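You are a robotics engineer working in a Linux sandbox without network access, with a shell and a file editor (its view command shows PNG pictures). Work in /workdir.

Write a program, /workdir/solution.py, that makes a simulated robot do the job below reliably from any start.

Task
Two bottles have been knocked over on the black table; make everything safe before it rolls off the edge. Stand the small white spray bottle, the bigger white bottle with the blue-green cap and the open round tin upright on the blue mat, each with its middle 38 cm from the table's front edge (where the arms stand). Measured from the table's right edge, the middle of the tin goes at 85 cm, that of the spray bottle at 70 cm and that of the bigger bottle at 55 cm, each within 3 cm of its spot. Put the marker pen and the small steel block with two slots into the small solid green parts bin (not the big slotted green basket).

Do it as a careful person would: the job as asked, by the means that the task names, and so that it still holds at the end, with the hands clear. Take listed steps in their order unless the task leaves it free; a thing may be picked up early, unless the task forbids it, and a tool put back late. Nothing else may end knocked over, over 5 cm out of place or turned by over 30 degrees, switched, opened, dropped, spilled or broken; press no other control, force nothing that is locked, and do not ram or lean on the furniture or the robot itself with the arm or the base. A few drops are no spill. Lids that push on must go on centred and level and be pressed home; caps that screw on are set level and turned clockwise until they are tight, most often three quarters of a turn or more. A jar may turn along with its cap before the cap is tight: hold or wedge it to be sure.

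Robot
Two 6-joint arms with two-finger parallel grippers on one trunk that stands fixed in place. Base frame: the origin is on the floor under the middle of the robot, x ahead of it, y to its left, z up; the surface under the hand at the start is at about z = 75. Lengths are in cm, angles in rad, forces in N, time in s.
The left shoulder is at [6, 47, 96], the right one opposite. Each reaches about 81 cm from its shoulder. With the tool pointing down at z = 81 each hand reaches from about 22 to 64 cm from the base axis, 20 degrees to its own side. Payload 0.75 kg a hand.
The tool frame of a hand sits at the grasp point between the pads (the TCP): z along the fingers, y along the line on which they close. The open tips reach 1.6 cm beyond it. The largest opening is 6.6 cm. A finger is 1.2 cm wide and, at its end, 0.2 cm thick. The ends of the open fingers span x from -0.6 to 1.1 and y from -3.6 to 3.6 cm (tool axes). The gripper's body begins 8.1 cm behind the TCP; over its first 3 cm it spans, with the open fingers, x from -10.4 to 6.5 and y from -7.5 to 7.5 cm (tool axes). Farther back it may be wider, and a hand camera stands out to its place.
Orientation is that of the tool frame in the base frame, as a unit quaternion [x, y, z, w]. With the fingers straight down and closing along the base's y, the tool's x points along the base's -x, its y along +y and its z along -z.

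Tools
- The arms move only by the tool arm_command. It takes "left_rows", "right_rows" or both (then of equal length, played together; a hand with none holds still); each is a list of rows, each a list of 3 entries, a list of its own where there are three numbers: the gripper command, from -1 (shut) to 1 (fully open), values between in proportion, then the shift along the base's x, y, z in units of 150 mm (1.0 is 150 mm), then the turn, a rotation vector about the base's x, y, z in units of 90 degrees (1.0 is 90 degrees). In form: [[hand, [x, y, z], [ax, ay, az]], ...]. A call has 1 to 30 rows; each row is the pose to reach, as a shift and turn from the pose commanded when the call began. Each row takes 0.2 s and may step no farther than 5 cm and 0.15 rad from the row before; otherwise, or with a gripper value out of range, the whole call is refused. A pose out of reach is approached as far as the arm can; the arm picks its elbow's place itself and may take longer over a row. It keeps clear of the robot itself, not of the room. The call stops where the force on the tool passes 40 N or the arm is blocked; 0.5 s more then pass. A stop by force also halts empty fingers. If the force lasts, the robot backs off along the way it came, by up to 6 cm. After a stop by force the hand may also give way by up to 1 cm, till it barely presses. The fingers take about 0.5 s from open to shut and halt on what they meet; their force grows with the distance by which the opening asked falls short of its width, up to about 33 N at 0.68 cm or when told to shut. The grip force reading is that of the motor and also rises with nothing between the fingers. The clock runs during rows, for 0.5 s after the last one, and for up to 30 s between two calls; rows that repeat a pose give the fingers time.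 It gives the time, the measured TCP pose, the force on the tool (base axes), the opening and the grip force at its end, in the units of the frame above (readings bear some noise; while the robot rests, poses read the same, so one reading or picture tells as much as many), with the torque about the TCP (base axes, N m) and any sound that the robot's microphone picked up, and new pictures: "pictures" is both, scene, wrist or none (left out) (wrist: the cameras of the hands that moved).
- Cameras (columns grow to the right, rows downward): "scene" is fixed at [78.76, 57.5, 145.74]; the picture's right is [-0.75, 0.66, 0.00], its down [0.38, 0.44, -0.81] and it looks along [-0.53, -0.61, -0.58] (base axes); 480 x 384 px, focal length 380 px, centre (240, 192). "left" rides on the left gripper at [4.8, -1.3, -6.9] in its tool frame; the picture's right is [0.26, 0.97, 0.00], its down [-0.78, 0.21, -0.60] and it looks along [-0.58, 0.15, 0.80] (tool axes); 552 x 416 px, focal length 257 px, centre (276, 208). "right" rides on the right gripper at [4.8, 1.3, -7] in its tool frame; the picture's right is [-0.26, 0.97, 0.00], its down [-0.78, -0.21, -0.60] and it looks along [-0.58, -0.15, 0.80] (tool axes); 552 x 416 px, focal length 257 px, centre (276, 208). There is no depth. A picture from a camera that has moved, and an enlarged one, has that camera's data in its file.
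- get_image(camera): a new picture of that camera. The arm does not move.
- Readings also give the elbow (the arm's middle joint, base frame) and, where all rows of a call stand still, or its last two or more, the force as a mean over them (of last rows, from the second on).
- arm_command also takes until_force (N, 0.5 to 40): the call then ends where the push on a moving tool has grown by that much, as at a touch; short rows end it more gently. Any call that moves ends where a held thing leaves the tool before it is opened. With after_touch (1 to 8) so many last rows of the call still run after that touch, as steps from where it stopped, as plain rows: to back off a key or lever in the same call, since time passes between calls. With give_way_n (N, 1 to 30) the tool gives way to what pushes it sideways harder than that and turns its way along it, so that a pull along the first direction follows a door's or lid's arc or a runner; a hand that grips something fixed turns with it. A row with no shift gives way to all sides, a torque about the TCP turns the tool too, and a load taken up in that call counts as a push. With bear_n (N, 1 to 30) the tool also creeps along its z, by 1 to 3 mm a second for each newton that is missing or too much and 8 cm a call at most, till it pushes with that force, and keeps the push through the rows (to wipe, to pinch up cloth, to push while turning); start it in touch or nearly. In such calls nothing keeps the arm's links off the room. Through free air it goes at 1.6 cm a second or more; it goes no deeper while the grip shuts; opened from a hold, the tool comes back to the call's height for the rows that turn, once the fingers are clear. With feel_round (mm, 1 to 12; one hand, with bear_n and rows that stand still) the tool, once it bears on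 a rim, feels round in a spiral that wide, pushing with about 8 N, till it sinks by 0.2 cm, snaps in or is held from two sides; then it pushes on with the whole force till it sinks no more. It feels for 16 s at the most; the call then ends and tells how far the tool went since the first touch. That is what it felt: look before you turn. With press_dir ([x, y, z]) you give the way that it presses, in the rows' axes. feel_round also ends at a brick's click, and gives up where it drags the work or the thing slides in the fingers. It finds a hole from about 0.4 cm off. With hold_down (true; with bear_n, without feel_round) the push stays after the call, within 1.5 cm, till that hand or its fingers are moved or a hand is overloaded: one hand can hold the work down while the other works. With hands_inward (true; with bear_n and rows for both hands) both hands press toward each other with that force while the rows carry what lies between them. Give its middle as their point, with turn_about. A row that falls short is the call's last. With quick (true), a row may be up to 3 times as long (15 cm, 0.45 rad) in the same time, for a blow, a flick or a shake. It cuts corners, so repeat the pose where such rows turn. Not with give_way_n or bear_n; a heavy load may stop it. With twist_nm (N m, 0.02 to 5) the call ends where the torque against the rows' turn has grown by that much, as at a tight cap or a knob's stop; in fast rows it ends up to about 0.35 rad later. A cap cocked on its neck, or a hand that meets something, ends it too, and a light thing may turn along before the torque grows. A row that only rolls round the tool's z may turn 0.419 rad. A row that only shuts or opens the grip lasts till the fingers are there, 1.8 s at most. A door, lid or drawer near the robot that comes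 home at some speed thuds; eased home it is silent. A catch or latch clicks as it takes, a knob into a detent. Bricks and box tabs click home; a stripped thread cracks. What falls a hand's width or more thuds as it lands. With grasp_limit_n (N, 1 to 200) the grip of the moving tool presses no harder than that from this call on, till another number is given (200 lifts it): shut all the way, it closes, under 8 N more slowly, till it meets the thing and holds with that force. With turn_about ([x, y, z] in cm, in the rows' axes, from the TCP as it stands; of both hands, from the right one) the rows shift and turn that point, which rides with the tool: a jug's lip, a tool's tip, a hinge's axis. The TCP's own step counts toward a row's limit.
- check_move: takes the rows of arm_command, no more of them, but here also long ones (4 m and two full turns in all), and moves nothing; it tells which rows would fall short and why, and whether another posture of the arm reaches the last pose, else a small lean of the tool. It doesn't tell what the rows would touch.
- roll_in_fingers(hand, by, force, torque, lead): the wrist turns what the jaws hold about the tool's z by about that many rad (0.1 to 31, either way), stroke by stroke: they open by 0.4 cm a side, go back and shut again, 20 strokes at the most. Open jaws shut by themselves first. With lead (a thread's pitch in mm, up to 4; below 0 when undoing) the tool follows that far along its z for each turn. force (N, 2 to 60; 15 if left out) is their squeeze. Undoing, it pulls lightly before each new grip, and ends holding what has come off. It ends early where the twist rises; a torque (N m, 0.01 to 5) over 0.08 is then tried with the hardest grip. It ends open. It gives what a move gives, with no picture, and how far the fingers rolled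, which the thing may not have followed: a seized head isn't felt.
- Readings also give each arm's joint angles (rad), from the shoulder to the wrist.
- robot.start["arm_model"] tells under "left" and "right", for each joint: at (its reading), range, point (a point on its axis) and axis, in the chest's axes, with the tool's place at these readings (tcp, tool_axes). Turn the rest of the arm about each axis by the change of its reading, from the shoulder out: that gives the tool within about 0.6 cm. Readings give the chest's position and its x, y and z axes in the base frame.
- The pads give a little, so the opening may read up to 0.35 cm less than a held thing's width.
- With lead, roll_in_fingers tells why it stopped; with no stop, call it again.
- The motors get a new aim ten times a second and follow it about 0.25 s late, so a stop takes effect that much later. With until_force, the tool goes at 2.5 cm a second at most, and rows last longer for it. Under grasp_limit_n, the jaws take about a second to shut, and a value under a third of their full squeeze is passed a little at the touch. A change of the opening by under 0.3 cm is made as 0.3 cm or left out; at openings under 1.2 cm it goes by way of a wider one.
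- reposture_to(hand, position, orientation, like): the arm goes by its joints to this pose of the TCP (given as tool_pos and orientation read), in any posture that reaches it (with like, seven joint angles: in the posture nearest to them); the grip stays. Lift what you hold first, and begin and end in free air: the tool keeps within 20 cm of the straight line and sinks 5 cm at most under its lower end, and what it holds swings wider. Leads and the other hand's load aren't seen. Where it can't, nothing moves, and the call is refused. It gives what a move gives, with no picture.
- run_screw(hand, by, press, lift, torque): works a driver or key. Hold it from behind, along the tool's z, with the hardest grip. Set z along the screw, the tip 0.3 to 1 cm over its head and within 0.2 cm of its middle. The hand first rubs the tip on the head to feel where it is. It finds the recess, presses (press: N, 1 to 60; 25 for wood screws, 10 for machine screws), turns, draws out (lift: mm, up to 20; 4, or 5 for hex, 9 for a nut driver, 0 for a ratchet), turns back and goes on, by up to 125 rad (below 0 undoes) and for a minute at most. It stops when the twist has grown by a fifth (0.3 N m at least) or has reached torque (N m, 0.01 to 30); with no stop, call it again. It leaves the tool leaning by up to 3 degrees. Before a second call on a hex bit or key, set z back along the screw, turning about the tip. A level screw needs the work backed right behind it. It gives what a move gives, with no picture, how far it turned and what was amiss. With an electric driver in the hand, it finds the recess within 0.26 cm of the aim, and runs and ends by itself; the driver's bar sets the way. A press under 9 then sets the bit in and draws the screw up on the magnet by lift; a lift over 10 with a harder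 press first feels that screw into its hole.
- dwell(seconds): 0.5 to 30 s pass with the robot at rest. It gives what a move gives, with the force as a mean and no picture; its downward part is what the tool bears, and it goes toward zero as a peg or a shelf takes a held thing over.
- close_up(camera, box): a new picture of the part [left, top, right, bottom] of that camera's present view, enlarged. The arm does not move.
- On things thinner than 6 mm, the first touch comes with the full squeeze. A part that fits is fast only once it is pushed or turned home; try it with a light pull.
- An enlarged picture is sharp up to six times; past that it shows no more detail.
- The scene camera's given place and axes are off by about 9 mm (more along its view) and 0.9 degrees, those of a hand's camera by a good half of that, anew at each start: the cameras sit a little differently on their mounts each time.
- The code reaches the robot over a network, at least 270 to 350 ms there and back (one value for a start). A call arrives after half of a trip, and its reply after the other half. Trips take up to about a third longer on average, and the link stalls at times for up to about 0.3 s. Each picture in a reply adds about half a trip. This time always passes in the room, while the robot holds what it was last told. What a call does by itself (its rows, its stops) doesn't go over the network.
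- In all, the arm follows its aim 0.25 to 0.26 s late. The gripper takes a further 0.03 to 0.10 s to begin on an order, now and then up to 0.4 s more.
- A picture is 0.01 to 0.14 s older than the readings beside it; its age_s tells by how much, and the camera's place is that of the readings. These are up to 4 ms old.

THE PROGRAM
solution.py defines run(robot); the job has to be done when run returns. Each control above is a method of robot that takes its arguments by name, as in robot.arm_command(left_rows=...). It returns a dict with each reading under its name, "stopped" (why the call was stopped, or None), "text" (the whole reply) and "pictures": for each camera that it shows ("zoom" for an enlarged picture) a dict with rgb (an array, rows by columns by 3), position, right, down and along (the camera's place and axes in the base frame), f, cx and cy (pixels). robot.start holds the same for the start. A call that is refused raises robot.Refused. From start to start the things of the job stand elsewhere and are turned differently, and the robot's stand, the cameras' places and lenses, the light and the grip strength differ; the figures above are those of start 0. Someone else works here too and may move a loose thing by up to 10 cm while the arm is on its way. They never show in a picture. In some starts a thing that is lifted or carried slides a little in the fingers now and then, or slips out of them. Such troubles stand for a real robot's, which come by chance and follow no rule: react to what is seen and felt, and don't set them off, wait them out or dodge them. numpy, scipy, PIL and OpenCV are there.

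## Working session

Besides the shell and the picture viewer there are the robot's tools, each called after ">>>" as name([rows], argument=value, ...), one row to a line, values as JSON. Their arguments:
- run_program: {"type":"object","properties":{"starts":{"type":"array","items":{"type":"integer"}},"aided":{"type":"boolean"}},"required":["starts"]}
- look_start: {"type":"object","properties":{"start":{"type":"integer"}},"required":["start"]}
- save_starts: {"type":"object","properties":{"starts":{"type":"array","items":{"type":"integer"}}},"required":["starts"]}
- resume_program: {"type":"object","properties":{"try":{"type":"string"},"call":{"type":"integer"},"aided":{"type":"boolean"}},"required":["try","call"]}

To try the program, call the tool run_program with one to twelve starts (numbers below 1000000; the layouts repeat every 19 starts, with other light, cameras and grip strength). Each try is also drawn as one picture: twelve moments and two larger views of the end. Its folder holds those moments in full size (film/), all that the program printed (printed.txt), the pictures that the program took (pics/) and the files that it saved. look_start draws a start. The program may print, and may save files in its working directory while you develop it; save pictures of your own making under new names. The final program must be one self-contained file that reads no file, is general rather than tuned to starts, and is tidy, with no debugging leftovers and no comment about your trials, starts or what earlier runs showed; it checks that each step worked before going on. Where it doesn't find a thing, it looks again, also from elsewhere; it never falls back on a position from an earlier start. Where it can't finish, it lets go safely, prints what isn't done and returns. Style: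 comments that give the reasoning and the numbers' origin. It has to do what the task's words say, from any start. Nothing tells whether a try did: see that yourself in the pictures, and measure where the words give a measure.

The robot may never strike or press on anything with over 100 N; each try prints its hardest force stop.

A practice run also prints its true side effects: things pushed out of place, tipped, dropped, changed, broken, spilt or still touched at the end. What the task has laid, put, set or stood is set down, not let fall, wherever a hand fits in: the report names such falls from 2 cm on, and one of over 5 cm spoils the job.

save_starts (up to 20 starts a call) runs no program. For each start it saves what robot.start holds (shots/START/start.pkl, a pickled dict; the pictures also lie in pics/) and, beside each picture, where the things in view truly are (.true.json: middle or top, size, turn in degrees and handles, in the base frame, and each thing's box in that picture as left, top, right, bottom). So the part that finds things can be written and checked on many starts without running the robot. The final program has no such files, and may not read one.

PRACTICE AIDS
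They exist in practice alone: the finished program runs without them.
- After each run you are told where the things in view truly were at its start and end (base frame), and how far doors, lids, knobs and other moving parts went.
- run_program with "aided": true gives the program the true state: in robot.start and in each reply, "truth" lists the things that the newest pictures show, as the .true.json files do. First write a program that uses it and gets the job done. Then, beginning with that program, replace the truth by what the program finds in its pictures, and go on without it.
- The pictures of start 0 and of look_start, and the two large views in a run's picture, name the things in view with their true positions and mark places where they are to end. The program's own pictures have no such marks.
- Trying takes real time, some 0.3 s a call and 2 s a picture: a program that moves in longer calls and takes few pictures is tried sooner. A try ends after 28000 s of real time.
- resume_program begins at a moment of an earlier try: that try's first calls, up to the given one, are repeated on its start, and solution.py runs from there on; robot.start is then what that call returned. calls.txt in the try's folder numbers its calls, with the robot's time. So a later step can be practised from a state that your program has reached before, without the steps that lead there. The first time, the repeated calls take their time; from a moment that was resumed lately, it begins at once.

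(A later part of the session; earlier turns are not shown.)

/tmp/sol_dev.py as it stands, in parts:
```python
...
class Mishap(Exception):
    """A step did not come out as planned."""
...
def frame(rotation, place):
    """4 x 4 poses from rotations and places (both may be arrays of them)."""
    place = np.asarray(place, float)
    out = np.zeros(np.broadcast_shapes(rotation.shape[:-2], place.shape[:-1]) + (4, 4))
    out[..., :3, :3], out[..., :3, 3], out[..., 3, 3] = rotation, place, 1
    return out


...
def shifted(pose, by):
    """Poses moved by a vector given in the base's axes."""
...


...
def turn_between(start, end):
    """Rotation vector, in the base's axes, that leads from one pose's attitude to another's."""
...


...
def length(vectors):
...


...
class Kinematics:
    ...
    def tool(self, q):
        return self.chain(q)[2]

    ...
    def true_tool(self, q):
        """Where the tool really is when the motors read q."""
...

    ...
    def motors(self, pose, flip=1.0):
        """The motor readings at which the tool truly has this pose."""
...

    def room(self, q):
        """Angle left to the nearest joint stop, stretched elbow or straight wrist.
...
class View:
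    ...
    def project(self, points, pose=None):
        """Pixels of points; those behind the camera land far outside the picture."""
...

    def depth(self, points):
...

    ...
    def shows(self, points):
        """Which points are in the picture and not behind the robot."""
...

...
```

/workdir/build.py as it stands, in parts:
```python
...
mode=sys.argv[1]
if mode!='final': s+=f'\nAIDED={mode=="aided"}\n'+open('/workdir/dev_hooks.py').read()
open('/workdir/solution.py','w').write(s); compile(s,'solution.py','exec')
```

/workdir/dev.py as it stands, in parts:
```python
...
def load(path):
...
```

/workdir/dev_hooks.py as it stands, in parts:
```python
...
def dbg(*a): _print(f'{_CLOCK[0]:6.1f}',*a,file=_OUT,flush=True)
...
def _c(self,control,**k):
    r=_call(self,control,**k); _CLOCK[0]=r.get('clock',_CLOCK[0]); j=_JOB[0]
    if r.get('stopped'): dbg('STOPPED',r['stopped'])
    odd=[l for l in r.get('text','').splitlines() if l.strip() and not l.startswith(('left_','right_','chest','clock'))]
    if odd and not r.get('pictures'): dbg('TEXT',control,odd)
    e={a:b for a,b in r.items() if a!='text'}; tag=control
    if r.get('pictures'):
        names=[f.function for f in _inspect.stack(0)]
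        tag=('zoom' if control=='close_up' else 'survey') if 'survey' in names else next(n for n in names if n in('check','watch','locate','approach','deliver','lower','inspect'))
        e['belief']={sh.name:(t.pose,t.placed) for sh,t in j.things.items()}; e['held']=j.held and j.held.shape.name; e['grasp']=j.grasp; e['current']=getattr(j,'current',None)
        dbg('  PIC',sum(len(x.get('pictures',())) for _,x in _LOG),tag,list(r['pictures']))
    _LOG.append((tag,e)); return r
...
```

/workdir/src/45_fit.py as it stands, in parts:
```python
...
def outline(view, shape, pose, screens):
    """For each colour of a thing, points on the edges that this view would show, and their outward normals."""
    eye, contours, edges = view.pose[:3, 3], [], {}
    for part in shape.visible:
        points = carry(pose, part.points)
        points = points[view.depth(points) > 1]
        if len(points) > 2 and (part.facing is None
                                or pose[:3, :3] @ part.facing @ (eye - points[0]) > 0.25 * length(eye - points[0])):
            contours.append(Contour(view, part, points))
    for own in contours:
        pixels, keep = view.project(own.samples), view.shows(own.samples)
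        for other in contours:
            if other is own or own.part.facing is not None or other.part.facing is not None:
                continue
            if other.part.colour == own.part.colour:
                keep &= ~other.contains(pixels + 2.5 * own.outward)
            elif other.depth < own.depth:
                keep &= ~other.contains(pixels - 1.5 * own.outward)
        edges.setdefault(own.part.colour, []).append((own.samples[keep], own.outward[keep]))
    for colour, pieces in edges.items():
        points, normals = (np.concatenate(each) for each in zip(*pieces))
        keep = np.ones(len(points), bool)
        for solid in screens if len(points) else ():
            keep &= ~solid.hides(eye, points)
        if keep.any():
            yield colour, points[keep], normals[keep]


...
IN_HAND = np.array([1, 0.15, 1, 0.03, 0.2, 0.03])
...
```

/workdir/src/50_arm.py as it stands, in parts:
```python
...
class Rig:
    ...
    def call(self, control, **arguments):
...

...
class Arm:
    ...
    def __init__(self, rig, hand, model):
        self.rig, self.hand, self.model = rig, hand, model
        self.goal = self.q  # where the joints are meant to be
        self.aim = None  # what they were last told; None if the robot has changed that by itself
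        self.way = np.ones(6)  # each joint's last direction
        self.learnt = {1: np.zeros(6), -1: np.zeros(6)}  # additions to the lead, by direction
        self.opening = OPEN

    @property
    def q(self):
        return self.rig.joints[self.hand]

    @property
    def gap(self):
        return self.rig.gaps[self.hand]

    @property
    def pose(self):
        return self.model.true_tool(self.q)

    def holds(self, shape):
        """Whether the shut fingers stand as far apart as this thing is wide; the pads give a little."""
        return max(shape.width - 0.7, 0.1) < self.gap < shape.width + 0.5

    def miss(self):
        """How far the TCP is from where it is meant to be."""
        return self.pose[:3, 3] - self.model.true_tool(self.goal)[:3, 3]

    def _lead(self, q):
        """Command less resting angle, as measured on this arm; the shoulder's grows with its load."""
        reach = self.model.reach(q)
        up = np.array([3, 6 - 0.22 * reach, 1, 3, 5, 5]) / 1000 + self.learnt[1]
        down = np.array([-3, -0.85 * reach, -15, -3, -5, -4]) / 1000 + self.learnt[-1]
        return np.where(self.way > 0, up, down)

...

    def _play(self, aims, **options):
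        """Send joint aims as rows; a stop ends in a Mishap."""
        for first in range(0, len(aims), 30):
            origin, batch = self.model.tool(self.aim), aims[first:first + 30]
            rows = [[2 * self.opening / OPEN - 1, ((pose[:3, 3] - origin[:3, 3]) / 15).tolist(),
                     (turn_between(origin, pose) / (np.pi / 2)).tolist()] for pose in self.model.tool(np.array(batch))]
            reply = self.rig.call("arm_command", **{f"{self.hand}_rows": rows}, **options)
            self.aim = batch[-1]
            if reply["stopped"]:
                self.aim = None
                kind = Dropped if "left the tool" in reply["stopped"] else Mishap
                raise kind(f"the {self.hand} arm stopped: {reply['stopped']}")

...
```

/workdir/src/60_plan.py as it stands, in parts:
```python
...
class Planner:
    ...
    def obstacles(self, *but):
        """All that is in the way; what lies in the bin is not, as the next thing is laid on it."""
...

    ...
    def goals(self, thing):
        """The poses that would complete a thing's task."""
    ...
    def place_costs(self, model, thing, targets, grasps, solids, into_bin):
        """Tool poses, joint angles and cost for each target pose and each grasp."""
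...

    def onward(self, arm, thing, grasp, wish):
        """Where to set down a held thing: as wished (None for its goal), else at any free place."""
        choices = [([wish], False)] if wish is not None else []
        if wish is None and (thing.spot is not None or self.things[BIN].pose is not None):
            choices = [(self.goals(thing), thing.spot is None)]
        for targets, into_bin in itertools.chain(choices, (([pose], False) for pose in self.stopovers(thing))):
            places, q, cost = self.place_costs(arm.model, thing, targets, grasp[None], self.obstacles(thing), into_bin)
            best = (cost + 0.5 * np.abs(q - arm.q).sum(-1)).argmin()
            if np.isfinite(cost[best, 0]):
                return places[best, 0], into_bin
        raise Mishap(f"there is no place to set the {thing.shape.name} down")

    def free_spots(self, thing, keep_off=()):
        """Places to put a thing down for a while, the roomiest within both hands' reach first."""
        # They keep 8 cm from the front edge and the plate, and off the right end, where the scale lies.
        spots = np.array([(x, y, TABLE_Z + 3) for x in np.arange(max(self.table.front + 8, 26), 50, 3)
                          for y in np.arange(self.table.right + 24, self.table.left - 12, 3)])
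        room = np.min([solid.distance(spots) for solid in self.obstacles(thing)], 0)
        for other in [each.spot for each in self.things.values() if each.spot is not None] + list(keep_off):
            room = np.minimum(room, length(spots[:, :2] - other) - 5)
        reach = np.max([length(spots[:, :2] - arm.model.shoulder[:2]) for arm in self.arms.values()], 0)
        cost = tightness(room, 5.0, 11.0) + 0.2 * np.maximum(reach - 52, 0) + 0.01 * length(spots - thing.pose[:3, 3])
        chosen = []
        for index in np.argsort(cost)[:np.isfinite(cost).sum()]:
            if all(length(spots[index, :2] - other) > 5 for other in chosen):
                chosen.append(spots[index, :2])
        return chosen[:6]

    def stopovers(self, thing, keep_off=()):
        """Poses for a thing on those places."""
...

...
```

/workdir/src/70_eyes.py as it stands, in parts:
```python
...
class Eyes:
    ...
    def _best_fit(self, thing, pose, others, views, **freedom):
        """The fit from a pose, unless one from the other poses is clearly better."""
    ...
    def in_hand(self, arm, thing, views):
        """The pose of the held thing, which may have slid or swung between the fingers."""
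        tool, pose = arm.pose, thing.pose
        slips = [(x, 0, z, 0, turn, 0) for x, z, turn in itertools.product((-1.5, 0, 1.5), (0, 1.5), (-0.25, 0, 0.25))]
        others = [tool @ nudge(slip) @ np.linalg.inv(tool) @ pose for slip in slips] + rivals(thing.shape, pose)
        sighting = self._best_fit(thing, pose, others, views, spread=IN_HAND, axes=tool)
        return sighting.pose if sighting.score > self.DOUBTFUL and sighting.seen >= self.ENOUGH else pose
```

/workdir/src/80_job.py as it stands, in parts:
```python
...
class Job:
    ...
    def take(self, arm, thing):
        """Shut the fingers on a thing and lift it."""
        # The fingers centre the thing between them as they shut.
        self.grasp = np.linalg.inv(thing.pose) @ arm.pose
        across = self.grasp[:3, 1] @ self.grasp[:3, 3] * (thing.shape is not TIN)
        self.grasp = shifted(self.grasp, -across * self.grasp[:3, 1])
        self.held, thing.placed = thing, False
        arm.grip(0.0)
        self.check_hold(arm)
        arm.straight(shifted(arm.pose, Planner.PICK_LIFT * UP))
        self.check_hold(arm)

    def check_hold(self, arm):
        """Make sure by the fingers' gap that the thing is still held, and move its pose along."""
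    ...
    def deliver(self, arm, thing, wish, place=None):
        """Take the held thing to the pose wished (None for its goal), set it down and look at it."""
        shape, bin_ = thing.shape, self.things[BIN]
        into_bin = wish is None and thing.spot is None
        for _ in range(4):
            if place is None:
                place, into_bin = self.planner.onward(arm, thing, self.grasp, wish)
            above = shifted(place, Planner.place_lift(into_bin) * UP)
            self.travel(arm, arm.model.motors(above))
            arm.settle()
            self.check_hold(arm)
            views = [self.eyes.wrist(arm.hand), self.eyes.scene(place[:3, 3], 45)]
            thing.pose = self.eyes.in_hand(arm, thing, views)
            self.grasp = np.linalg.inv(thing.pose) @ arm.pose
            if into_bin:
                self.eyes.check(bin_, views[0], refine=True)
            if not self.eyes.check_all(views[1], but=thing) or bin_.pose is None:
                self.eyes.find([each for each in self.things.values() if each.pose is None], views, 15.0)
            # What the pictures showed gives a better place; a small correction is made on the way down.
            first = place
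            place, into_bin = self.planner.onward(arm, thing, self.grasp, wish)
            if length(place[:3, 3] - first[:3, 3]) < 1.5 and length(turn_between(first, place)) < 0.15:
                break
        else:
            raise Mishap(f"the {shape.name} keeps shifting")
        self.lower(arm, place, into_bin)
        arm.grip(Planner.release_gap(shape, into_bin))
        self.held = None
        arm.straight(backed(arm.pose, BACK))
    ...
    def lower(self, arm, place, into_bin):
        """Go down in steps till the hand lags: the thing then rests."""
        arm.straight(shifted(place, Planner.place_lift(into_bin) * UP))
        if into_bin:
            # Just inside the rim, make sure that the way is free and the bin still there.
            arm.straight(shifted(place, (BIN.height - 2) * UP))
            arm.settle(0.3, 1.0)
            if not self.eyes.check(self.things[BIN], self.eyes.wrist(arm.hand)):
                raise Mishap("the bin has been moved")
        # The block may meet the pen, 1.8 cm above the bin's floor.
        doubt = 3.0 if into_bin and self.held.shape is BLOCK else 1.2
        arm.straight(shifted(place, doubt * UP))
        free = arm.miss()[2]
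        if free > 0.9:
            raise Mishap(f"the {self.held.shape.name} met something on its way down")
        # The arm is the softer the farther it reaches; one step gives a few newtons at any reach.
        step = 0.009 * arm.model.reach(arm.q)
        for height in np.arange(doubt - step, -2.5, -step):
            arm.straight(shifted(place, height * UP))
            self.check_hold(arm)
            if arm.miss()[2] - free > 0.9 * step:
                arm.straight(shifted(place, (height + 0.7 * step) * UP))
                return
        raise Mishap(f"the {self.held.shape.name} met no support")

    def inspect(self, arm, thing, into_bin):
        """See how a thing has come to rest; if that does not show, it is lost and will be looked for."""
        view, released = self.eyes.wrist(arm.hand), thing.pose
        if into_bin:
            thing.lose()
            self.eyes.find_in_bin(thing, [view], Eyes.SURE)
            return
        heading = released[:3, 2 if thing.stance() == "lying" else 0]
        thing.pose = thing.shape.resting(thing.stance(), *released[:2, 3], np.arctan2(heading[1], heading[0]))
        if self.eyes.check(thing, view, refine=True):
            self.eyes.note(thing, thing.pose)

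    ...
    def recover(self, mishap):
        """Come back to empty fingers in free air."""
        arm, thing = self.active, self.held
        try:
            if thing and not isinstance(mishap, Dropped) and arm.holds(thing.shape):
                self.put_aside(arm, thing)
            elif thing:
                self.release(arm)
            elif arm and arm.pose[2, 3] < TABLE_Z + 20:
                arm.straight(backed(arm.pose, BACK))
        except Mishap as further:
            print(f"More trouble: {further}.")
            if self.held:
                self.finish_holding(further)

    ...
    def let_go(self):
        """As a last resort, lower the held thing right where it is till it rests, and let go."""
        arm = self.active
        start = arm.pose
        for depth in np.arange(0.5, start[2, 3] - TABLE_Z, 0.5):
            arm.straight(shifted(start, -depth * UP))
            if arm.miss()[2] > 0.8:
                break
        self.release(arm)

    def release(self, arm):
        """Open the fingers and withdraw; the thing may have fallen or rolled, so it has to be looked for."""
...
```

```bash
cd /workdir && python - <<'E'
import re
s=open('src/50_arm.py').read()
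a=s.index('    def _lead(self, q):')
s=s[:a]+'''    def _lead(self, q, way):
        """Command less resting angle, as measured on this arm; the shoulder's grows with its load."""
        reach = self.model.reach(q)
        up = np.array([3, 6 - 0.22 * reach, 1, 3, 5, 5]) / 1000 + self.learnt[1]
        down = np.array([-3, -0.85 * reach, -15, -3, -5, -4]) / 1000 + self.learnt[-1]
        return np.where(way > 0, up, down)

    def _anchor(self):
        """Rows count from the last command, so make that known by commanding the present pose."""
        aim = self.q + (self._lead(self.q, 1) + self._lead(self.q, -1)) / 2
        pose = self.model.tool(aim)
        self.rig.call("reposture_to", hand=self.hand, position=pose[:3, 3].tolist(),
                      orientation=Rotation.from_matrix(pose[:3, :3]).as_quat().tolist(),
                      like=np.insert(aim, 2, 0).tolist())
        self.aim = aim

    def _in_rows(self, aims):
        """Split the steps that a change of lead has made longer than a row may be (5 cm, 0.15 rad)."""
        rows = [self.aim]
        for aim in aims:
            before, after = self.model.tool(rows[-1]), self.model.tool(aim)
            size = max(length(after[:3, 3] - before[:3, 3]) / 4.7, length(turn_between(before, after)) / 0.14)
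            rows += list(np.linspace(rows[-1], aim, int(size) + 2)[1:])
        return rows[1:]

    def _play(self, aims, **options):
        """Send joint aims as rows; a stop ends in a Mishap."""
        while aims:
            if self.aim is None:
                self._anchor()
            origin, aims = self.model.tool(self.aim), self._in_rows(aims)
            batch, aims = aims[:30], aims[30:]
            poses = self.model.tool(np.array(batch))
            rows = [[2 * self.opening / OPEN - 1, ((pose[:3, 3] - origin[:3, 3]) / 15).tolist(),
                     (turn_between(origin, pose) / (np.pi / 2)).tolist()] for pose in poses]
            stopped = self.rig.call("arm_command", **{f"{self.hand}_rows": rows}, **options)["stopped"]
            if stopped:
                self.aim, self.goal = None, self.q
                raise (Dropped if "left the tool" in stopped else Mishap)(f"the {self.hand} arm stopped: {stopped}")
            # The robot pulls back a command that is left about 5 cm ahead of the hand.
            self.aim = batch[-1] if length((poses[-1] - self.model.tool(self.q))[:3, 3]) < 4.6 else None

    def _arrive(self, aims):
        """Play aims that end at the goal, and leave the command close to the hand."""
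        if self.way[1] < 0 and self.model.reach(self.goal) > 50:
            # Far out, raising the shoulder takes 4 to 5 cm of lead; once it is there, friction holds it with less.
            aims = aims + 2 * aims[-1:] + [aims[-1] + [0, 0.02, 0, 0, 0, 0]]
        self._play(aims)

    def follow(self, path, speed):
        """Drive along a joint path, with no part of the hand much faster than `speed`."""
        path = np.vstack([self.goal, path])
        tools = self.model.tool(path)
        turns = Rotation.from_matrix(tools[1:, :3, :3] @ np.swapaxes(tools[:-1, :3, :3], 1, 2)).magnitude()
        # Rows needed for each piece, by its length, its turn and its fastest joint.
        needs = np.maximum.reduce([length(np.diff(tools[:, :3, 3], axis=0)) / (speed * self.ROW_TIME),
                                   turns / min(0.12, 0.012 * speed), np.abs(np.diff(path, axis=0)).max(1) / 0.12])
        marks = np.append(0, np.cumsum(needs + 1e-9))
        stops = np.linspace(0, marks[-1], int(np.ceil(marks[-1])) + 1)[1:]
        aims, turned_at = [], self.goal
        for q in np.column_stack([np.interp(stops, marks, joint) for joint in path.T]):
            # A joint counts as reversed only once it has to go back by a noticeable angle.
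            reverses = (q - turned_at) * self.way < -0.002
            self.way = np.where(reverses, -self.way, self.way)
            turned_at = np.where((q - turned_at) * self.way > 0, q, turned_at)
            aims.append(q + self._lead(q, self.way))
        self.goal = path[-1]
        self._arrive(aims)

    def straight(self, pose, speed=6.0):
        """Move the tool to a pose along a straight line."""
        start = self.target
        shares = np.linspace(0, 1, int(length(pose[:3, 3] - start[:3, 3])) + 2)[1:, None]
        turns = Rotation.from_rotvec(shares * turn_between(start, pose)).as_matrix()
        path = self.model.motors(frame(turns @ start[:3, :3], start[:3, 3] + shares * (pose - start)[:3, 3]))
        if self.model.room(path).min() < -0.15 or np.abs(np.diff(np.vstack([self.q, path]), axis=0)).max() > 0.6:
            raise Mishap(f"a straight move is out of the {self.hand} arm's range")
        self.follow(path, speed)

    def settle(self, tolerance=0.25, limit=1.5):
        """Take out what is left of the error; one beyond `limit` means that something is in the way."""
        for _ in range(3):
            miss, error = length(self.miss()), self.goal - self.q
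            if miss > limit:
                self.aim, self.goal, self.learnt = None, self.q, {way: np.zeros(6) for way in self.learnt}
                raise Mishap(f"the {self.hand} hand is {miss:.1f} cm off its way")
            if miss < tolerance:
                return
            for way in self.learnt:
                self.learnt[way] = np.clip(self.learnt[way] + 0.6 * error * (self.way == way), -0.015, 0.015)
            self.way = np.where(error * self.way * self.model.LEVERS < -0.2, -self.way, self.way)
            self._arrive([self.goal + self._lead(self.goal, self.way)])

    def touch_down(self, depth):
        """Go on down in steps till the hand lags, and stop pressing; False if it meets nothing within `depth`."""
        start, free = self.target, self.miss()[2]
        # The arm is the softer the farther it reaches; one step gives a few newtons at any reach.
        step = 0.009 * self.model.reach(self.q)
        for gone in np.arange(step, depth, step):
            self.straight(shifted(start, -gone * UP))
            if self.miss()[2] - free > 0.9 * step:
                self.goal = self.q
                self._arrive([self.goal + self._lead(self.goal, self.way)])
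                return True
        return False

    def grip(self, opening):
        """Set the fingers and give them time to get there."""
        if self.aim is None:
            self._anchor()
        self.opening = opening
        self._play([self.aim] * 2)


'''
s=s.replace('''    def holds(self, shape):''','''    @property
    def target(self):
        return self.model.true_tool(self.goal)

    def holds(self, shape):''')
s=s.replace("return self.pose[:3, 3] - self.model.true_tool(self.goal)[:3, 3]","return (self.pose - self.target)[:3, 3]")
s=s.replace("    def _play(self, aims, **options):","    def _play(self, aims):").replace(""": rows}, **options)["stopped"]""",""": rows})["stopped"]""")
open('src/50_arm.py','w').write(s)

s=open('src/80_job.py').read()
a=s.index("        free = arm.miss()[2]\n"); b=s.index("    def inspect(")
s=s[:a]+'''        if arm.miss()[2] > 0.9:
            raise Mishap(f"the {self.held.shape.name} met something on its way down")
        rests = arm.touch_down(doubt + 2.5)
        self.check_hold(arm)
        if not rests:
            raise Mishap(f"the {self.held.shape.name} met no support")

'''+s[b:]
a=s.index("        start = arm.pose\n        for depth"); b=s.index("        self.release(arm)\n\n    def release")
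s=s[:a]+'''        arm.straight(shifted(arm.pose, -0.7 * UP))
        arm.touch_down(arm.pose[2, 3] - TABLE_Z)
'''+s[b:]
s=s.replace('''            self.grasp = np.linalg.inv(thing.pose) @ arm.pose
            if into_bin:''','''            grasps = [np.linalg.inv(thing.pose) @ arm.pose, self.grasp]
            if into_bin:''')
s=s.replace('''            first = place
            place, into_bin = self.planner.onward(arm, thing, self.grasp, wish)''','''            first = place
            self.grasp, place, into_bin = self.planner.onward(arm, thing, grasps, wish)''')
s=s.replace('''                place, into_bin = self.planner.onward(arm, thing, self.grasp, wish)
            above''','''                _, place, into_bin = self.planner.onward(arm, thing, [self.grasp], wish)
            above''')
open('src/80_job.py','w').write(s)

s=open('src/60_plan.py').read()
a=s.index("    def onward("); b=s.index("    def free_spots(")
s=s[:a]+'''    def onward(self, arm, thing, grasps, wish):
        """Where to set down a held thing: as wished (None for its goal), else at any free place.

        It goes by the first of the grasps that allows any, and gives that grasp, the tool's pose and
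        whether this is in the bin.
        """
        choices = [([wish], False)] if wish is not None else []
        if wish is None and (thing.spot is not None or self.things[BIN].pose is not None):
            choices = [(self.goals(thing), thing.spot is None)]
        choices += [([pose], False) for pose in self.stopovers(thing)]
        for grasp, (targets, into_bin) in itertools.product(grasps, choices):
            places, q, cost = self.place_costs(arm.model, thing, targets, grasp[None], self.obstacles(thing), into_bin)
            best = (cost + 0.5 * np.abs(q - arm.q).sum(-1)).argmin()
            if np.isfinite(cost[best, 0]):
                return grasp, places[best, 0], into_bin
        raise Mishap(f"there is no place to set the {thing.shape.name} down")

'''+s[b:]
open('src/60_plan.py','w').write(s)

s=open('src/70_eyes.py').read()
s=s.replace('''        sighting = self._best_fit(thing, pose, others, views, spread=IN_HAND, axes=tool)
        return sighting.pose if sighting.score > self.DOUBTFUL and sighting.seen >= self.ENOUGH else pose
''','''        # Nothing slides upward, so a fit that says so has caught on the wrong edges.
        others = [other for other in others if other[2, 3] < pose[2, 3] + 0.5]
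        sighting = self._best_fit(thing, pose, others, views, spread=IN_HAND, axes=tool)
        clear = sighting.score > self.DOUBTFUL and sighting.seen >= self.ENOUGH
        return sighting.pose if clear and sighting.pose[2, 3] < pose[2, 3] + 0.7 else pose
''')
open('src/70_eyes.py','w').write(s)
s=open('src/45_fit.py').read()
s=s.replace('''        pixels, keep = view.project(own.samples), view.shows(own.samples)
''','''        # Right before the lens, the least error of the model would shift an edge across the picture.
        pixels, keep = view.project(own.samples), view.shows(own.samples) & (view.depth(own.samples) > 4)
''')
open('src/45_fit.py','w').write(s)
s=open('dev_hooks.py').read()
s=s.replace("('left_','right_','chest','clock')","('left_','right_','chest','clock','left joints','right joints','stops so far')")
s=s.replace("    if odd and not","    if control=='reposture_to': dbg('ANCHOR')\n    if odd and not")
open('dev_hooks.py','w').write(s)
E
grep -n "grasp_limit\|grip(" src/*.py; python build.py dev
```

```text
src/50_arm.py:171:    def grip(self, opening):
src/80_job.py:97:                arm.grip(OPEN)
src/80_job.py:149:        arm.grip(plan.opening)
src/80_job.py:174:        arm.grip(0.0)
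src/80_job.py:211:        arm.grip(Planner.release_gap(shape, into_bin))
src/80_job.py:290:        arm.grip(Planner.release_gap(thing.shape, self.eyes.in_bin(arm.pose[:3, 3])))
```

>>> run_program(starts=[38,40,42,43,44,45,46,47,48,49,50,51])

```text
start 38: the program ran to its end; ended at 375 s after 227 calls; force stops 0; side effects: none; picture: runs/017_start38/film.png
truly, at the start (base frame, cm): white spray bottle middle [45.6, -1.7, 77.1], turned -103.0 degrees; blue mat top [59.0, 0.0, 75.0], turned -90.0 degrees; refill bottle middle [39.0, -18.2, 82.9], turned -90.0 degrees; cream tin middle [33.2, 27.0, 78.3], turned 172.0 degrees; gauge block middle [24.7, -11.9, 76.0], turned 52.0 degrees; green spare bin middle [29.6, -30.5, 78.7], turned 61.0 degrees; marker pen middle [26.5, -1.6, 75.8], turned 90.0 degrees; refill cap middle [39.0, -18.2, 90.4], turned -90.0 degrees; counter key middle [47.9, -39.0, 80.8], slid to -0.0 (shut 0.0, open 0.6); spray head middle [46.5, -1.9, 77.1], turned -103.0 degrees; spray button middle [52.8, -3.3, 77.1], slid to -0.0 (shut 0.0, open 0.5); tally counter middle [47.5, -39.0, 77.3], turned -90.0 degrees; reset knob middle [47.7, -41.9, 78.0], turned to -0.0 degrees (shut 0.0, open 360.0)
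truly, at the end (base frame, cm): white spray bottle middle [56.6, 3.3, 80.4], turned -76.0 degrees; blue mat top [59.0, 0.0, 75.0], turned -90.0 degrees; refill bottle middle [55.7, -11.3, 82.9], turned -120.0 degrees; cream tin middle [56.2, 19.0, 78.3], turned -177.0 degrees; gauge block middle [30.1, -32.2, 77.4], turned 58.0 degrees; green spare bin middle [29.6, -30.5, 78.7], turned 61.0 degrees; marker pen middle [31.0, -29.7, 76.3], turned -29.0 degrees; parts scale tare button middle [46.4, -62.3, 76.9], slid to -0.0 (shut 0.0, open 0.2); counter key middle [47.9, -39.0, 80.8], slid to -0.0 (shut 0.0, open 0.6); reset knob middle [47.7, -41.9, 78.0], turned to -0.0 degrees (shut 0.0, open 360.0); parts scale middle [55.0, -56.8, 75.9], turned -90.0 degrees; tally counter middle [47.5, -39.0, 77.3], turned -90.0 degrees
truly, parts that move: counter key slides from 0 (shut) to 6 (open) mm: -0 at the start, -0 to -0 on the way, -0 at the end; spray button slides from 0 (shut) to 5 (open) mm: -0 at the start, -0 to -0 on the way, -0 at the end; reset knob turns from 0 (shut) to 360 (open) degrees: -0 at the start, -0 to -0 on the way, -0 at the end; parts scale tare button slides from 0 (shut) to 2 (open) mm: -0 at the start, -0 to -0 on the way, -0 at the end
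All five things are in their places.

start 40: the program ran to its end; ended at 405 s after 247 calls; force stops 0; side effects: none; picture: runs/017_start40/film.png
truly, at the start (base frame, cm): white spray bottle middle [32.0, 5.4, 80.4], turned -90.0 degrees; blue mat top [54.0, 5.0, 75.0], turned -90.0 degrees; refill bottle middle [34.0, -13.2, 82.9], turned -90.0 degrees; cream tin middle [26.9, 24.9, 78.3], turned 40.0 degrees; gauge block middle [37.3, -2.2, 76.0], turned -138.0 degrees; green spare bin middle [28.0, -38.1, 78.7], turned 0.0 degrees; marker pen middle [32.5, 9.8, 75.9], turned -17.0 degrees; refill cap middle [34.0, -13.2, 90.4], turned -90.0 degrees; spray button middle [32.0, 5.4, 87.8], slid to -0.0 (shut 0.0, open 0.5); spray head middle [32.0, 5.4, 81.3], turned -90.0 degrees; counter key middle [42.9, -34.0, 80.8], slid to -0.0 (shut 0.0, open 0.6)
truly, at the end (base frame, cm): white spray bottle middle [51.2, 8.8, 80.4], turned -60.0 degrees; blue mat top [54.0, 5.0, 75.0], turned -90.0 degrees; refill bottle middle [51.3, -6.1, 82.9], turned -75.0 degrees; cream tin middle [51.6, 23.7, 78.3], turned 51.0 degrees; gauge block middle [26.2, -38.6, 77.7], turned 180.0 degrees; green spare bin middle [27.6, -38.1, 78.7], turned 0.0 degrees; marker pen middle [27.5, -38.8, 76.3], turned -89.0 degrees; parts scale tare button middle [41.4, -57.3, 76.9], slid to -0.0 (shut 0.0, open 0.2); parts scale middle [50.0, -51.8, 75.9], turned -90.0 degrees; reset knob middle [42.7, -36.9, 78.0], turned to -0.0 degrees (shut 0.0, open 360.0); counter key middle [42.9, -34.0, 80.8], slid to -0.0 (shut 0.0, open 0.6)
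truly, parts that move: spray button slides from 0 (shut) to 5 (open) mm: -0 at the start, -0 to -0 on the way, -0 at the end; counter key slides from 0 (shut) to 6 (open) mm: -0 at the start, -0 to -0 on the way, -0 at the end; parts scale tare button slides from 0 (shut) to 2 (open) mm: -0 at the start, -0 to -0 on the way, -0 at the end; reset knob turns from 0 (shut) to 360 (open) degrees: -0 at the start, -0 to -0 on the way, -0 at the end
The marker pen is not where it was.
Trouble: there is no place to set the marker pen down.
More trouble: there is no place to set the marker pen down.
All five things are in their places.

start 42: the program ran to its end; ended at 399 s after 230 calls; force stops 0; side effects: none; picture: runs/017_start42/film.png
truly, at the start (base frame, cm): white spray bottle middle [37.0, 5.4, 80.4], turned -90.0 degrees; blue mat top [59.0, 5.0, 75.0], turned -90.0 degrees; refill bottle middle [39.0, -13.2, 82.9], turned -90.0 degrees; cream tin middle [31.5, 30.3, 78.3], turned 59.0 degrees; gauge block middle [37.3, -3.3, 76.0], turned -91.0 degrees; green spare bin middle [31.8, -36.2, 78.7], turned 107.0 degrees; marker pen middle [39.1, 12.5, 75.9], turned -177.0 degrees; refill cap middle [39.0, -13.2, 90.4], turned -90.0 degrees; spray button middle [37.0, 5.4, 87.8], slid to -0.0 (shut 0.0, open 0.5); spray head middle [37.0, 5.4, 81.3], turned -90.0 degrees
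truly, at the end (base frame, cm): white spray bottle middle [56.6, 8.1, 80.4], turned -60.0 degrees; blue mat top [59.0, 5.0, 75.0], turned -90.0 degrees; refill bottle middle [56.4, -6.4, 82.9], turned -150.0 degrees; cream tin middle [56.1, 23.4, 78.3], turned 67.0 degrees; gauge block middle [33.3, -37.2, 77.6], turned -73.0 degrees; green spare bin middle [31.8, -36.3, 78.7], turned 107.0 degrees; marker pen middle [31.9, -35.9, 76.3], turned -165.0 degrees; parts scale tare button middle [46.4, -57.3, 76.9], slid to -0.0 (shut 0.0, open 0.2); parts scale middle [55.0, -51.8, 75.9], turned -90.0 degrees; counter key middle [47.9, -34.0, 80.8], slid to -0.0 (shut 0.0, open 0.6); reset knob middle [47.7, -36.9, 78.0], turned to -0.0 degrees (shut 0.0, open 360.0)
truly, parts that move: spray button slides from 0 (shut) to 5 (open) mm: -0 at the start, -0 to -0 on the way, -0 at the end; parts scale tare button slides from 0 (shut) to 2 (open) mm: -0 at the start, -0 to -0 on the way, -0 at the end; counter key slides from 0 (shut) to 6 (open) mm: -0 at the start, -0 to -0 on the way, -0 at the end; reset knob turns from 0 (shut) to 360 (open) degrees: -0 at the start, -0 to -0 on the way, -0 at the end
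The tin is not where it was.
All five things are in their places.

start 43: the program ran to its end; ended at 333 s after 196 calls; force stops 0; side effects: none; picture: runs/017_start43/film.png
truly, at the start (base frame, cm): white spray bottle middle [36.9, 5.4, 80.4], turned -91.0 degrees; blue mat top [59.0, 5.0, 75.0], turned -90.0 degrees; refill bottle middle [39.0, -13.2, 82.9], turned -90.0 degrees; cream tin middle [30.6, 34.3, 78.3], turned -124.0 degrees; gauge block middle [46.5, -14.9, 76.0], turned 119.0 degrees; green spare bin middle [30.1, -45.0, 78.7], turned -146.0 degrees; marker pen middle [43.3, -1.6, 75.8], turned 10.0 degrees; refill cap middle [39.0, -13.2, 90.4], turned -90.0 degrees; spray button middle [36.9, 5.4, 87.8], slid to -0.0 (shut 0.0, open 0.5); spray head middle [36.9, 5.4, 81.3], turned -91.0 degrees; counter key middle [47.9, -34.0, 80.8], slid to -0.0 (shut 0.0, open 0.6)
truly, at the end (base frame, cm): white spray bottle middle [56.7, 8.6, 80.4], turned -61.0 degrees; refill bottle middle [56.1, -6.3, 82.9], turned -150.0 degrees; cream tin middle [56.2, 23.7, 78.3], turned -130.0 degrees; gauge block middle [31.5, -44.4, 77.9], turned 34.0 degrees; green spare bin middle [30.2, -44.9, 78.7], turned -146.0 degrees; marker pen middle [30.4, -44.9, 76.2], turned -55.0 degrees; parts scale tare button middle [46.4, -57.3, 76.9], slid to -0.0 (shut 0.0, open 0.2); parts scale middle [55.0, -51.8, 75.9], turned -90.0 degrees; reset knob middle [47.7, -36.9, 78.0], turned to -0.0 degrees (shut 0.0, open 360.0); counter key middle [47.9, -34.0, 80.8], slid to -0.0 (shut 0.0, open 0.6)
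truly, parts that move: spray button slides from 0 (shut) to 5 (open) mm: -0 at the start, -0 to -0 on the way, -0 at the end; counter key slides from 0 (shut) to 6 (open) mm: -0 at the start, -0 to -0 on the way, -0 at the end; parts scale tare button slides from 0 (shut) to 2 (open) mm: -0 at the start, -0 to -0 on the way, -0 at the end; reset knob turns from 0 (shut) to 360 (open) degrees: -0 at the start, -0 to -0 on the way, -0 at the end
All five things are in their places.

start 44: the program ran to its end; ended at 343 s after 200 calls; force stops 0; side effects: none; picture: runs/017_start44/film.png
truly, at the start (base frame, cm): white spray bottle middle [37.0, 5.4, 80.4], turned -90.0 degrees; blue mat top [59.0, 5.0, 75.0], turned -90.0 degrees; refill bottle middle [46.6, -23.9, 77.9], turned 45.0 degrees; cream tin middle [32.7, 14.8, 78.3], turned 151.0 degrees; gauge block middle [35.6, -9.4, 76.0], turned 133.0 degrees; green spare bin middle [27.2, -44.9, 78.7], turned 137.0 degrees; marker pen middle [36.4, 1.4, 75.9], turned -12.0 degrees; spray button middle [37.0, 5.4, 87.8], slid to -0.0 (shut 0.0, open 0.5); spray head middle [37.0, 5.4, 81.3], turned -90.0 degrees; counter key middle [47.9, -34.0, 80.8], slid to -0.0 (shut 0.0, open 0.6); reset knob middle [47.7, -36.9, 78.0], turned to -0.0 degrees (shut 0.0, open 360.0); parts scale tare button middle [46.4, -57.3, 76.9], slid to -0.0 (shut 0.0, open 0.2); tally counter middle [47.5, -34.0, 77.3], turned -90.0 degrees; parts scale middle [55.0, -51.8, 75.9], turned -90.0 degrees; refill cap middle [51.9, -29.2, 77.9], turned 45.0 degrees
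truly, at the end (base frame, cm): white spray bottle middle [56.5, 8.2, 80.4], turned -44.0 degrees; blue mat top [59.0, 5.0, 75.0], turned -90.0 degrees; refill bottle middle [56.2, -6.5, 82.9], turned 31.0 degrees; cream tin middle [56.3, 23.5, 78.3], turned 175.0 degrees; gauge block middle [26.7, -43.2, 77.5], turned 136.0 degrees; green spare bin middle [27.0, -44.8, 78.7], turned 137.0 degrees; marker pen middle [27.5, -45.2, 76.3], turned -134.0 degrees; parts scale tare button middle [46.4, -57.3, 76.9], slid to -0.0 (shut 0.0, open 0.2); parts scale middle [55.0, -51.8, 75.9], turned -90.0 degrees; counter key middle [47.9, -34.0, 80.8], slid to -0.0 (shut 0.0, open 0.6)
truly, parts that move: spray button slides from 0 (shut) to 5 (open) mm: -0 at the start, -0 to -0 on the way, -0 at the end; counter key slides from 0 (shut) to 6 (open) mm: -0 at the start, -0 to -0 on the way, -0 at the end; reset knob turns from 0 (shut) to 360 (open) degrees: -0 at the start, -0 to -0 on the way, -0 at the end; parts scale tare button slides from 0 (shut) to 2 (open) mm: -0 at the start, -0 to -0 on the way, -0 at the end
All five things are in their places.

start 45: the program ran to its end; ended at 337 s after 200 calls; force stops 0; side effects: none; picture: runs/017_start45/film.png
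truly, at the start (base frame, cm): white spray bottle middle [42.0, 5.4, 80.4], turned -90.0 degrees; blue mat top [64.0, 5.0, 75.0], turned -90.0 degrees; refill bottle middle [44.0, -13.2, 82.9], turned -90.0 degrees; cream tin middle [39.3, 14.1, 78.3], turned 90.0 degrees; gauge block middle [31.7, -8.7, 76.0], turned -84.0 degrees; green spare bin middle [32.9, -41.1, 78.7], turned 165.0 degrees; marker pen middle [40.7, 1.9, 75.9], turned -15.0 degrees; refill cap middle [44.0, -13.2, 90.4], turned -90.0 degrees; spray button middle [42.0, 5.4, 87.8], slid to -0.0 (shut 0.0, open 0.5); spray head middle [42.0, 5.4, 81.3], turned -90.0 degrees
truly, at the end (base frame, cm): white spray bottle middle [61.4, 9.1, 80.4], turned -121.0 degrees; blue mat top [64.0, 5.0, 75.0], turned -90.0 degrees; refill bottle middle [61.4, -5.7, 82.9], turned -105.0 degrees; cream tin middle [61.1, 23.9, 78.3], turned 118.0 degrees; gauge block middle [31.4, -39.4, 77.4], turned 165.0 degrees; green spare bin middle [32.3, -41.0, 78.7], turned 166.0 degrees; marker pen middle [33.5, -40.7, 76.3], turned -105.0 degrees; parts scale tare button middle [51.4, -57.3, 76.9], slid to -0.0 (shut 0.0, open 0.2)
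truly, parts that move: spray button slides from 0 (shut) to 5 (open) mm: -0 at the start, -0 to -0 on the way, -0 at the end; parts scale tare button slides from 0 (shut) to 2 (open) mm: -0 at the start, -0 to -0 on the way, -0 at the end; counter key slides from 0 (shut) to 6 (open) mm: -0 at the start, -0 to -0 on the way, -0 at the end; reset knob turns from 0 (shut) to 360 (open) degrees: -0 at the start, -0 to -0 on the way, -0 at the end
All five things are in their places.

start 46: the program ran to its end; ended at 397 s after 249 calls; force stops 0; side effects: none; picture: runs/017_start46/film.png
truly, at the start (base frame, cm): white spray bottle middle [37.0, 10.4, 80.4], turned -90.0 degrees; blue mat top [59.0, 10.0, 75.0], turned -90.0 degrees; refill bottle middle [39.0, -8.2, 82.9], turned -90.0 degrees; cream tin middle [30.6, 41.8, 78.3], turned 169.0 degrees; gauge block middle [31.7, -7.0, 76.0], turned -74.0 degrees; green spare bin middle [29.8, -40.6, 78.7], turned -168.0 degrees; marker pen middle [37.9, 17.5, 75.9], turned -13.0 degrees; refill cap middle [39.0, -8.2, 90.4], turned -90.0 degrees; spray button middle [37.0, 10.4, 87.8], slid to -0.0 (shut 0.0, open 0.5); spray head middle [37.0, 10.4, 81.3], turned -90.0 degrees; counter key middle [47.9, -29.0, 80.8], slid to -0.0 (shut 0.0, open 0.6)
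truly, at the end (base frame, cm): white spray bottle middle [56.6, 13.7, 80.4], turned -59.0 degrees; blue mat top [59.0, 10.0, 75.0], turned -90.0 degrees; refill bottle middle [56.4, -1.3, 82.9], turned -90.0 degrees; cream tin middle [56.3, 28.8, 78.3], turned 147.0 degrees; gauge block middle [30.9, -40.3, 77.6], turned -168.0 degrees; green spare bin middle [29.6, -40.7, 78.7], turned -168.0 degrees; marker pen middle [29.2, -41.0, 76.3], turned -77.0 degrees; parts scale tare button middle [46.4, -52.3, 76.9], slid to -0.0 (shut 0.0, open 0.2)
truly, parts that move: spray button slides from 0 (shut) to 5 (open) mm: -0 at the start, -0 to -0 on the way, -0 at the end; counter key slides from 0 (shut) to 6 (open) mm: -0 at the start, -0 to -0 on the way, -0 at the end; parts scale tare button slides from 0 (shut) to 2 (open) mm: -0 at the start, -0 to -0 on the way, -0 at the end; reset knob turns from 0 (shut) to 360 (open) degrees: -0 at the start, -0 to -0 on the way, -0 at the end
Trouble: there is no place to set the marker pen down.
More trouble: there is no place to set the marker pen down.
All five things are in their places.

start 47: the program ran to its end; ended at 481 s after 295 calls; force stops 0; side effects: none; picture: runs/017_start47/film.png
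truly, at the start (base frame, cm): white spray bottle middle [46.1, 4.6, 77.2], turned -90.0 degrees; blue mat top [59.0, 5.0, 75.0], turned -90.0 degrees; refill bottle middle [39.0, -13.2, 82.9], turned -90.0 degrees; cream tin middle [29.9, 25.3, 78.3], turned 167.0 degrees; gauge block middle [32.7, -7.4, 76.0], turned 32.0 degrees; green spare bin middle [29.9, -26.3, 78.7], turned 57.0 degrees; marker pen middle [38.0, 7.4, 76.0], turned -78.0 degrees; refill cap middle [39.0, -13.2, 90.4], turned -90.0 degrees; counter key middle [47.9, -34.0, 80.8], slid to -0.0 (shut 0.0, open 0.6); spray head middle [47.1, 4.6, 77.2], turned -90.0 degrees
truly, at the end (base frame, cm): white spray bottle middle [56.4, 8.3, 80.4], turned -60.0 degrees; blue mat top [59.0, 5.0, 75.0], turned -90.0 degrees; refill bottle middle [56.4, -6.4, 82.9], turned -150.0 degrees; cream tin middle [56.1, 23.7, 78.3], turned -174.0 degrees; gauge block middle [28.8, -27.3, 77.8], turned 57.0 degrees; green spare bin middle [29.9, -26.3, 78.7], turned 57.0 degrees; marker pen middle [29.9, -26.7, 76.4], turned -35.0 degrees; parts scale tare button middle [46.4, -57.3, 76.9], slid to -0.0 (shut 0.0, open 0.2); parts scale middle [55.0, -51.8, 75.9], turned -90.0 degrees; reset knob middle [47.7, -36.9, 78.0], turned to -0.0 degrees (shut 0.0, open 360.0); counter key middle [47.9, -34.0, 80.8], slid to -0.0 (shut 0.0, open 0.6)
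truly, parts that move: counter key slides from 0 (shut) to 6 (open) mm: -0 at the start, -0 to -0 on the way, -0 at the end; parts scale tare button slides from 0 (shut) to 2 (open) mm: -0 at the start, -0 to -0 on the way, -0 at the end; reset knob turns from 0 (shut) to 360 (open) degrees: -0 at the start, -0 to -0 on the way, -0 at the end; spray button slides from 0 (shut) to 5 (open) mm: -0 at the start, -0 to -0 on the way, -0 at the end
The tin is not where it was.
Trouble: the fingers are 3.0 cm apart, which does not fit the steel block.
All five things are in their places.

start 48: the program ran to its end; ended at 341 s after 195 calls; force stops 0; side effects: none; picture: runs/017_start48/film.png
truly, at the start (base frame, cm): white spray bottle middle [46.7, 9.8, 77.2], turned 96.0 degrees; blue mat top [64.0, 5.0, 75.0], turned -90.0 degrees; refill bottle middle [44.0, -13.2, 82.9], turned -90.0 degrees; cream tin middle [38.4, 30.6, 78.3], turned 152.0 degrees; gauge block middle [37.0, -3.4, 76.0], turned -174.0 degrees; green spare bin middle [30.7, -45.6, 78.7], turned -133.0 degrees; marker pen middle [39.6, 7.5, 75.8], turned -99.0 degrees; refill cap middle [44.0, -13.2, 90.4], turned -90.0 degrees; spray head middle [47.6, 9.9, 77.2], turned 96.0 degrees; spray button middle [54.0, 10.6, 77.2], slid to -0.0 (shut 0.0, open 0.5)
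truly, at the end (base frame, cm): white spray bottle middle [61.4, 8.9, 80.4], turned 162.0 degrees; refill bottle middle [61.7, -5.8, 82.9], turned -118.0 degrees; cream tin middle [61.3, 24.0, 78.3], turned 145.0 degrees; gauge block middle [30.0, -44.6, 78.1], turned -134.0 degrees; green spare bin middle [30.7, -45.5, 78.8], turned -133.0 degrees; marker pen middle [30.3, -45.1, 76.2], turned -44.0 degrees; parts scale tare button middle [51.4, -57.3, 76.9], slid to -0.0 (shut 0.0, open 0.2)
truly, parts that move: spray button slides from 0 (shut) to 5 (open) mm: -0 at the start, -0 to -0 on the way, -0 at the end; parts scale tare button slides from 0 (shut) to 2 (open) mm: -0 at the start, -0 to -0 on the way, -0 at the end; counter key slides from 0 (shut) to 6 (open) mm: -0 at the start, -0 to -0 on the way, -0 at the end; reset knob turns from 0 (shut) to 360 (open) degrees: -0 at the start, -0 to -0 on the way, -0 at the end
All five things are in their places.

start 49: the program ran to its end; ended at 414 s after 259 calls; force stops 0; side effects: none; picture: runs/017_start49/film.png
truly, at the start (base frame, cm): white spray bottle middle [37.0, 5.4, 80.4], turned -90.0 degrees; blue mat top [59.0, 5.0, 75.0], turned -90.0 degrees; refill bottle middle [39.0, -13.2, 82.9], turned -90.0 degrees; cream tin middle [30.3, 32.1, 78.3], turned 45.0 degrees; gauge block middle [26.8, -9.2, 76.0], turned -14.0 degrees; green spare bin middle [31.4, -31.9, 78.7], turned -139.0 degrees; marker pen middle [37.3, 15.7, 75.9], turned -112.0 degrees; refill cap middle [39.0, -13.2, 90.4], turned -90.0 degrees; spray button middle [37.0, 5.4, 87.8], slid to -0.0 (shut 0.0, open 0.5); spray head middle [37.0, 5.4, 81.3], turned -90.0 degrees; counter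 key middle [47.9, -34.0, 80.8], slid to -0.0 (shut 0.0, open 0.6)
truly, at the end (base frame, cm): white spray bottle middle [56.0, 8.2, 80.4], turned -60.0 degrees; blue mat top [59.0, 5.0, 75.0], turned -90.0 degrees; refill bottle middle [56.6, -5.9, 82.9], turned -150.0 degrees; cream tin middle [56.2, 23.6, 78.3], turned 41.0 degrees; gauge block middle [31.5, -29.8, 77.7], turned 42.0 degrees; green spare bin middle [31.5, -31.8, 78.7], turned -139.0 degrees; marker pen middle [31.1, -31.6, 76.3], turned -48.0 degrees; parts scale tare button middle [46.4, -57.3, 76.9], slid to -0.0 (shut 0.0, open 0.2); parts scale middle [55.0, -51.8, 75.9], turned -90.0 degrees; counter key middle [47.9, -34.0, 80.8], slid to -0.0 (shut 0.0, open 0.6); reset knob middle [47.7, -36.9, 78.0], turned to -0.0 degrees (shut 0.0, open 360.0)
truly, parts that move: spray button slides from 0 (shut) to 5 (open) mm: -0 at the start, -0 to -0 on the way, -0 at the end; counter key slides from 0 (shut) to 6 (open) mm: -0 at the start, -0 to -0 on the way, -0 at the end; parts scale tare button slides from 0 (shut) to 2 (open) mm: -0 at the start, -0 to -0 on the way, -0 at the end; reset knob turns from 0 (shut) to 360 (open) degrees: -0 at the start, -0 to -0 on the way, -0 at the end
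The marker pen is not where it was.
Trouble: there is no place to set the marker pen down.
More trouble: there is no place to set the marker pen down.
All five things are in their places.

start 50: the program ran to its end; ended at 549 s after 341 calls; force stops 0; side effects: none; picture: runs/017_start50/film.png
truly, at the start (base frame, cm): white spray bottle middle [42.0, 0.4, 80.4], turned -90.0 degrees; blue mat top [64.0, 0.0, 75.0], turned -90.0 degrees; refill bottle middle [44.0, -18.2, 82.9], turned -90.0 degrees; cream tin middle [37.5, 12.8, 78.3], turned 118.0 degrees; gauge block middle [50.8, -6.2, 76.0], turned -83.0 degrees; green spare bin middle [33.6, -29.9, 78.7], turned 178.0 degrees; marker pen middle [43.6, 5.0, 75.9], turned -175.0 degrees; refill cap middle [44.0, -18.2, 90.4], turned -90.0 degrees; spray button middle [42.0, 0.4, 87.8], slid to -0.0 (shut 0.0, open 0.5); spray head middle [42.0, 0.4, 81.3], turned -90.0 degrees; counter key middle [52.9, -39.0, 80.8], slid to -0.0 (shut 0.0, open 0.6)
truly, at the end (base frame, cm): white spray bottle middle [61.6, 3.7, 80.4], turned -106.0 degrees; blue mat top [64.0, 0.0, 75.0], turned -90.0 degrees; refill bottle middle [61.2, -11.6, 82.9], turned -151.0 degrees; cream tin middle [61.5, 18.8, 78.3], turned 121.0 degrees; gauge block middle [32.2, -28.8, 77.4], turned -1.0 degrees; green spare bin middle [33.5, -29.9, 78.7], turned 178.0 degrees; marker pen middle [34.5, -29.5, 76.3], turned -90.0 degrees; parts scale tare button middle [51.4, -62.3, 76.9], slid to -0.0 (shut 0.0, open 0.2); counter key middle [52.9, -39.0, 80.8], slid to -0.0 (shut 0.0, open 0.6)
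truly, parts that move: spray button slides from 0 (shut) to 5 (open) mm: -0 at the start, -0 to -0 on the way, -0 at the end; counter key slides from 0 (shut) to 6 (open) mm: -0 at the start, -0 to -0 on the way, -0 at the end; parts scale tare button slides from 0 (shut) to 2 (open) mm: -0 at the start, -0 to -0 on the way, -0 at the end; reset knob turns from 0 (shut) to 360 (open) degrees: -0 at the start, -0 to -0 on the way, -0 at the end
The marker pen is not where it was.
Trouble: there is no place to set the marker pen down.
More trouble: there is no place to set the marker pen down.
The parts bin is not where it was.
Trouble: the bin has been moved.
All five things are in their places.

start 51: the program ran to its end; ended at 522 s after 319 calls; force stops 0; side effects: none; picture: runs/017_start51/film.png
truly, at the start (base frame, cm): white spray bottle middle [42.0, 30.6, 80.4], turned -89.0 degrees; blue mat top [64.0, 30.0, 75.0], turned -90.0 degrees; refill bottle middle [44.1, 11.7, 82.9], turned -90.0 degrees; cream tin middle [39.3, 53.9, 78.3], turned -62.0 degrees; gauge block middle [30.3, 13.5, 76.0], turned -148.0 degrees; green spare bin middle [29.8, -21.1, 78.7], turned -164.0 degrees; marker pen middle [39.3, 14.0, 75.9], turned -116.0 degrees; spray button middle [42.0, 30.6, 87.8], slid to -0.0 (shut 0.0, open 0.5); spray head middle [42.0, 30.6, 81.3], turned -89.0 degrees; refill cap middle [44.1, 11.7, 90.4], turned -90.0 degrees
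truly, at the end (base frame, cm): white spray bottle middle [61.7, 33.6, 80.4], turned -56.0 degrees; blue mat top [64.0, 30.0, 75.0], turned -90.0 degrees; refill bottle middle [60.9, 18.5, 82.9], turned -56.0 degrees; cream tin middle [61.2, 48.8, 78.3], turned -85.0 degrees; gauge block middle [28.2, -21.2, 77.6], turned -167.0 degrees; green spare bin middle [29.5, -21.0, 78.7], turned -165.0 degrees; marker pen middle [29.9, -20.8, 76.3], turned -76.0 degrees
truly, parts that move: spray button slides from 0 (shut) to 5 (open) mm: -0 at the start, -0 to -0 on the way, -0 at the end; counter key slides from 0 (shut) to 6 (open) mm: -0 at the start, -0 to -0 on the way, -0 at the end; reset knob turns from 0 (shut) to 360 (open) degrees: -0 at the start, -0 to -0 on the way, -0 at the end; parts scale tare button slides from 0 (shut) to 2 (open) mm: -0 at the start, -0 to -0 on the way, -0 at the end
Trouble: the left arm stopped: stopped in row 5 (left hand): the held thing left the tool; the commanded pose is now the measured one.
All five things are in their places.
```

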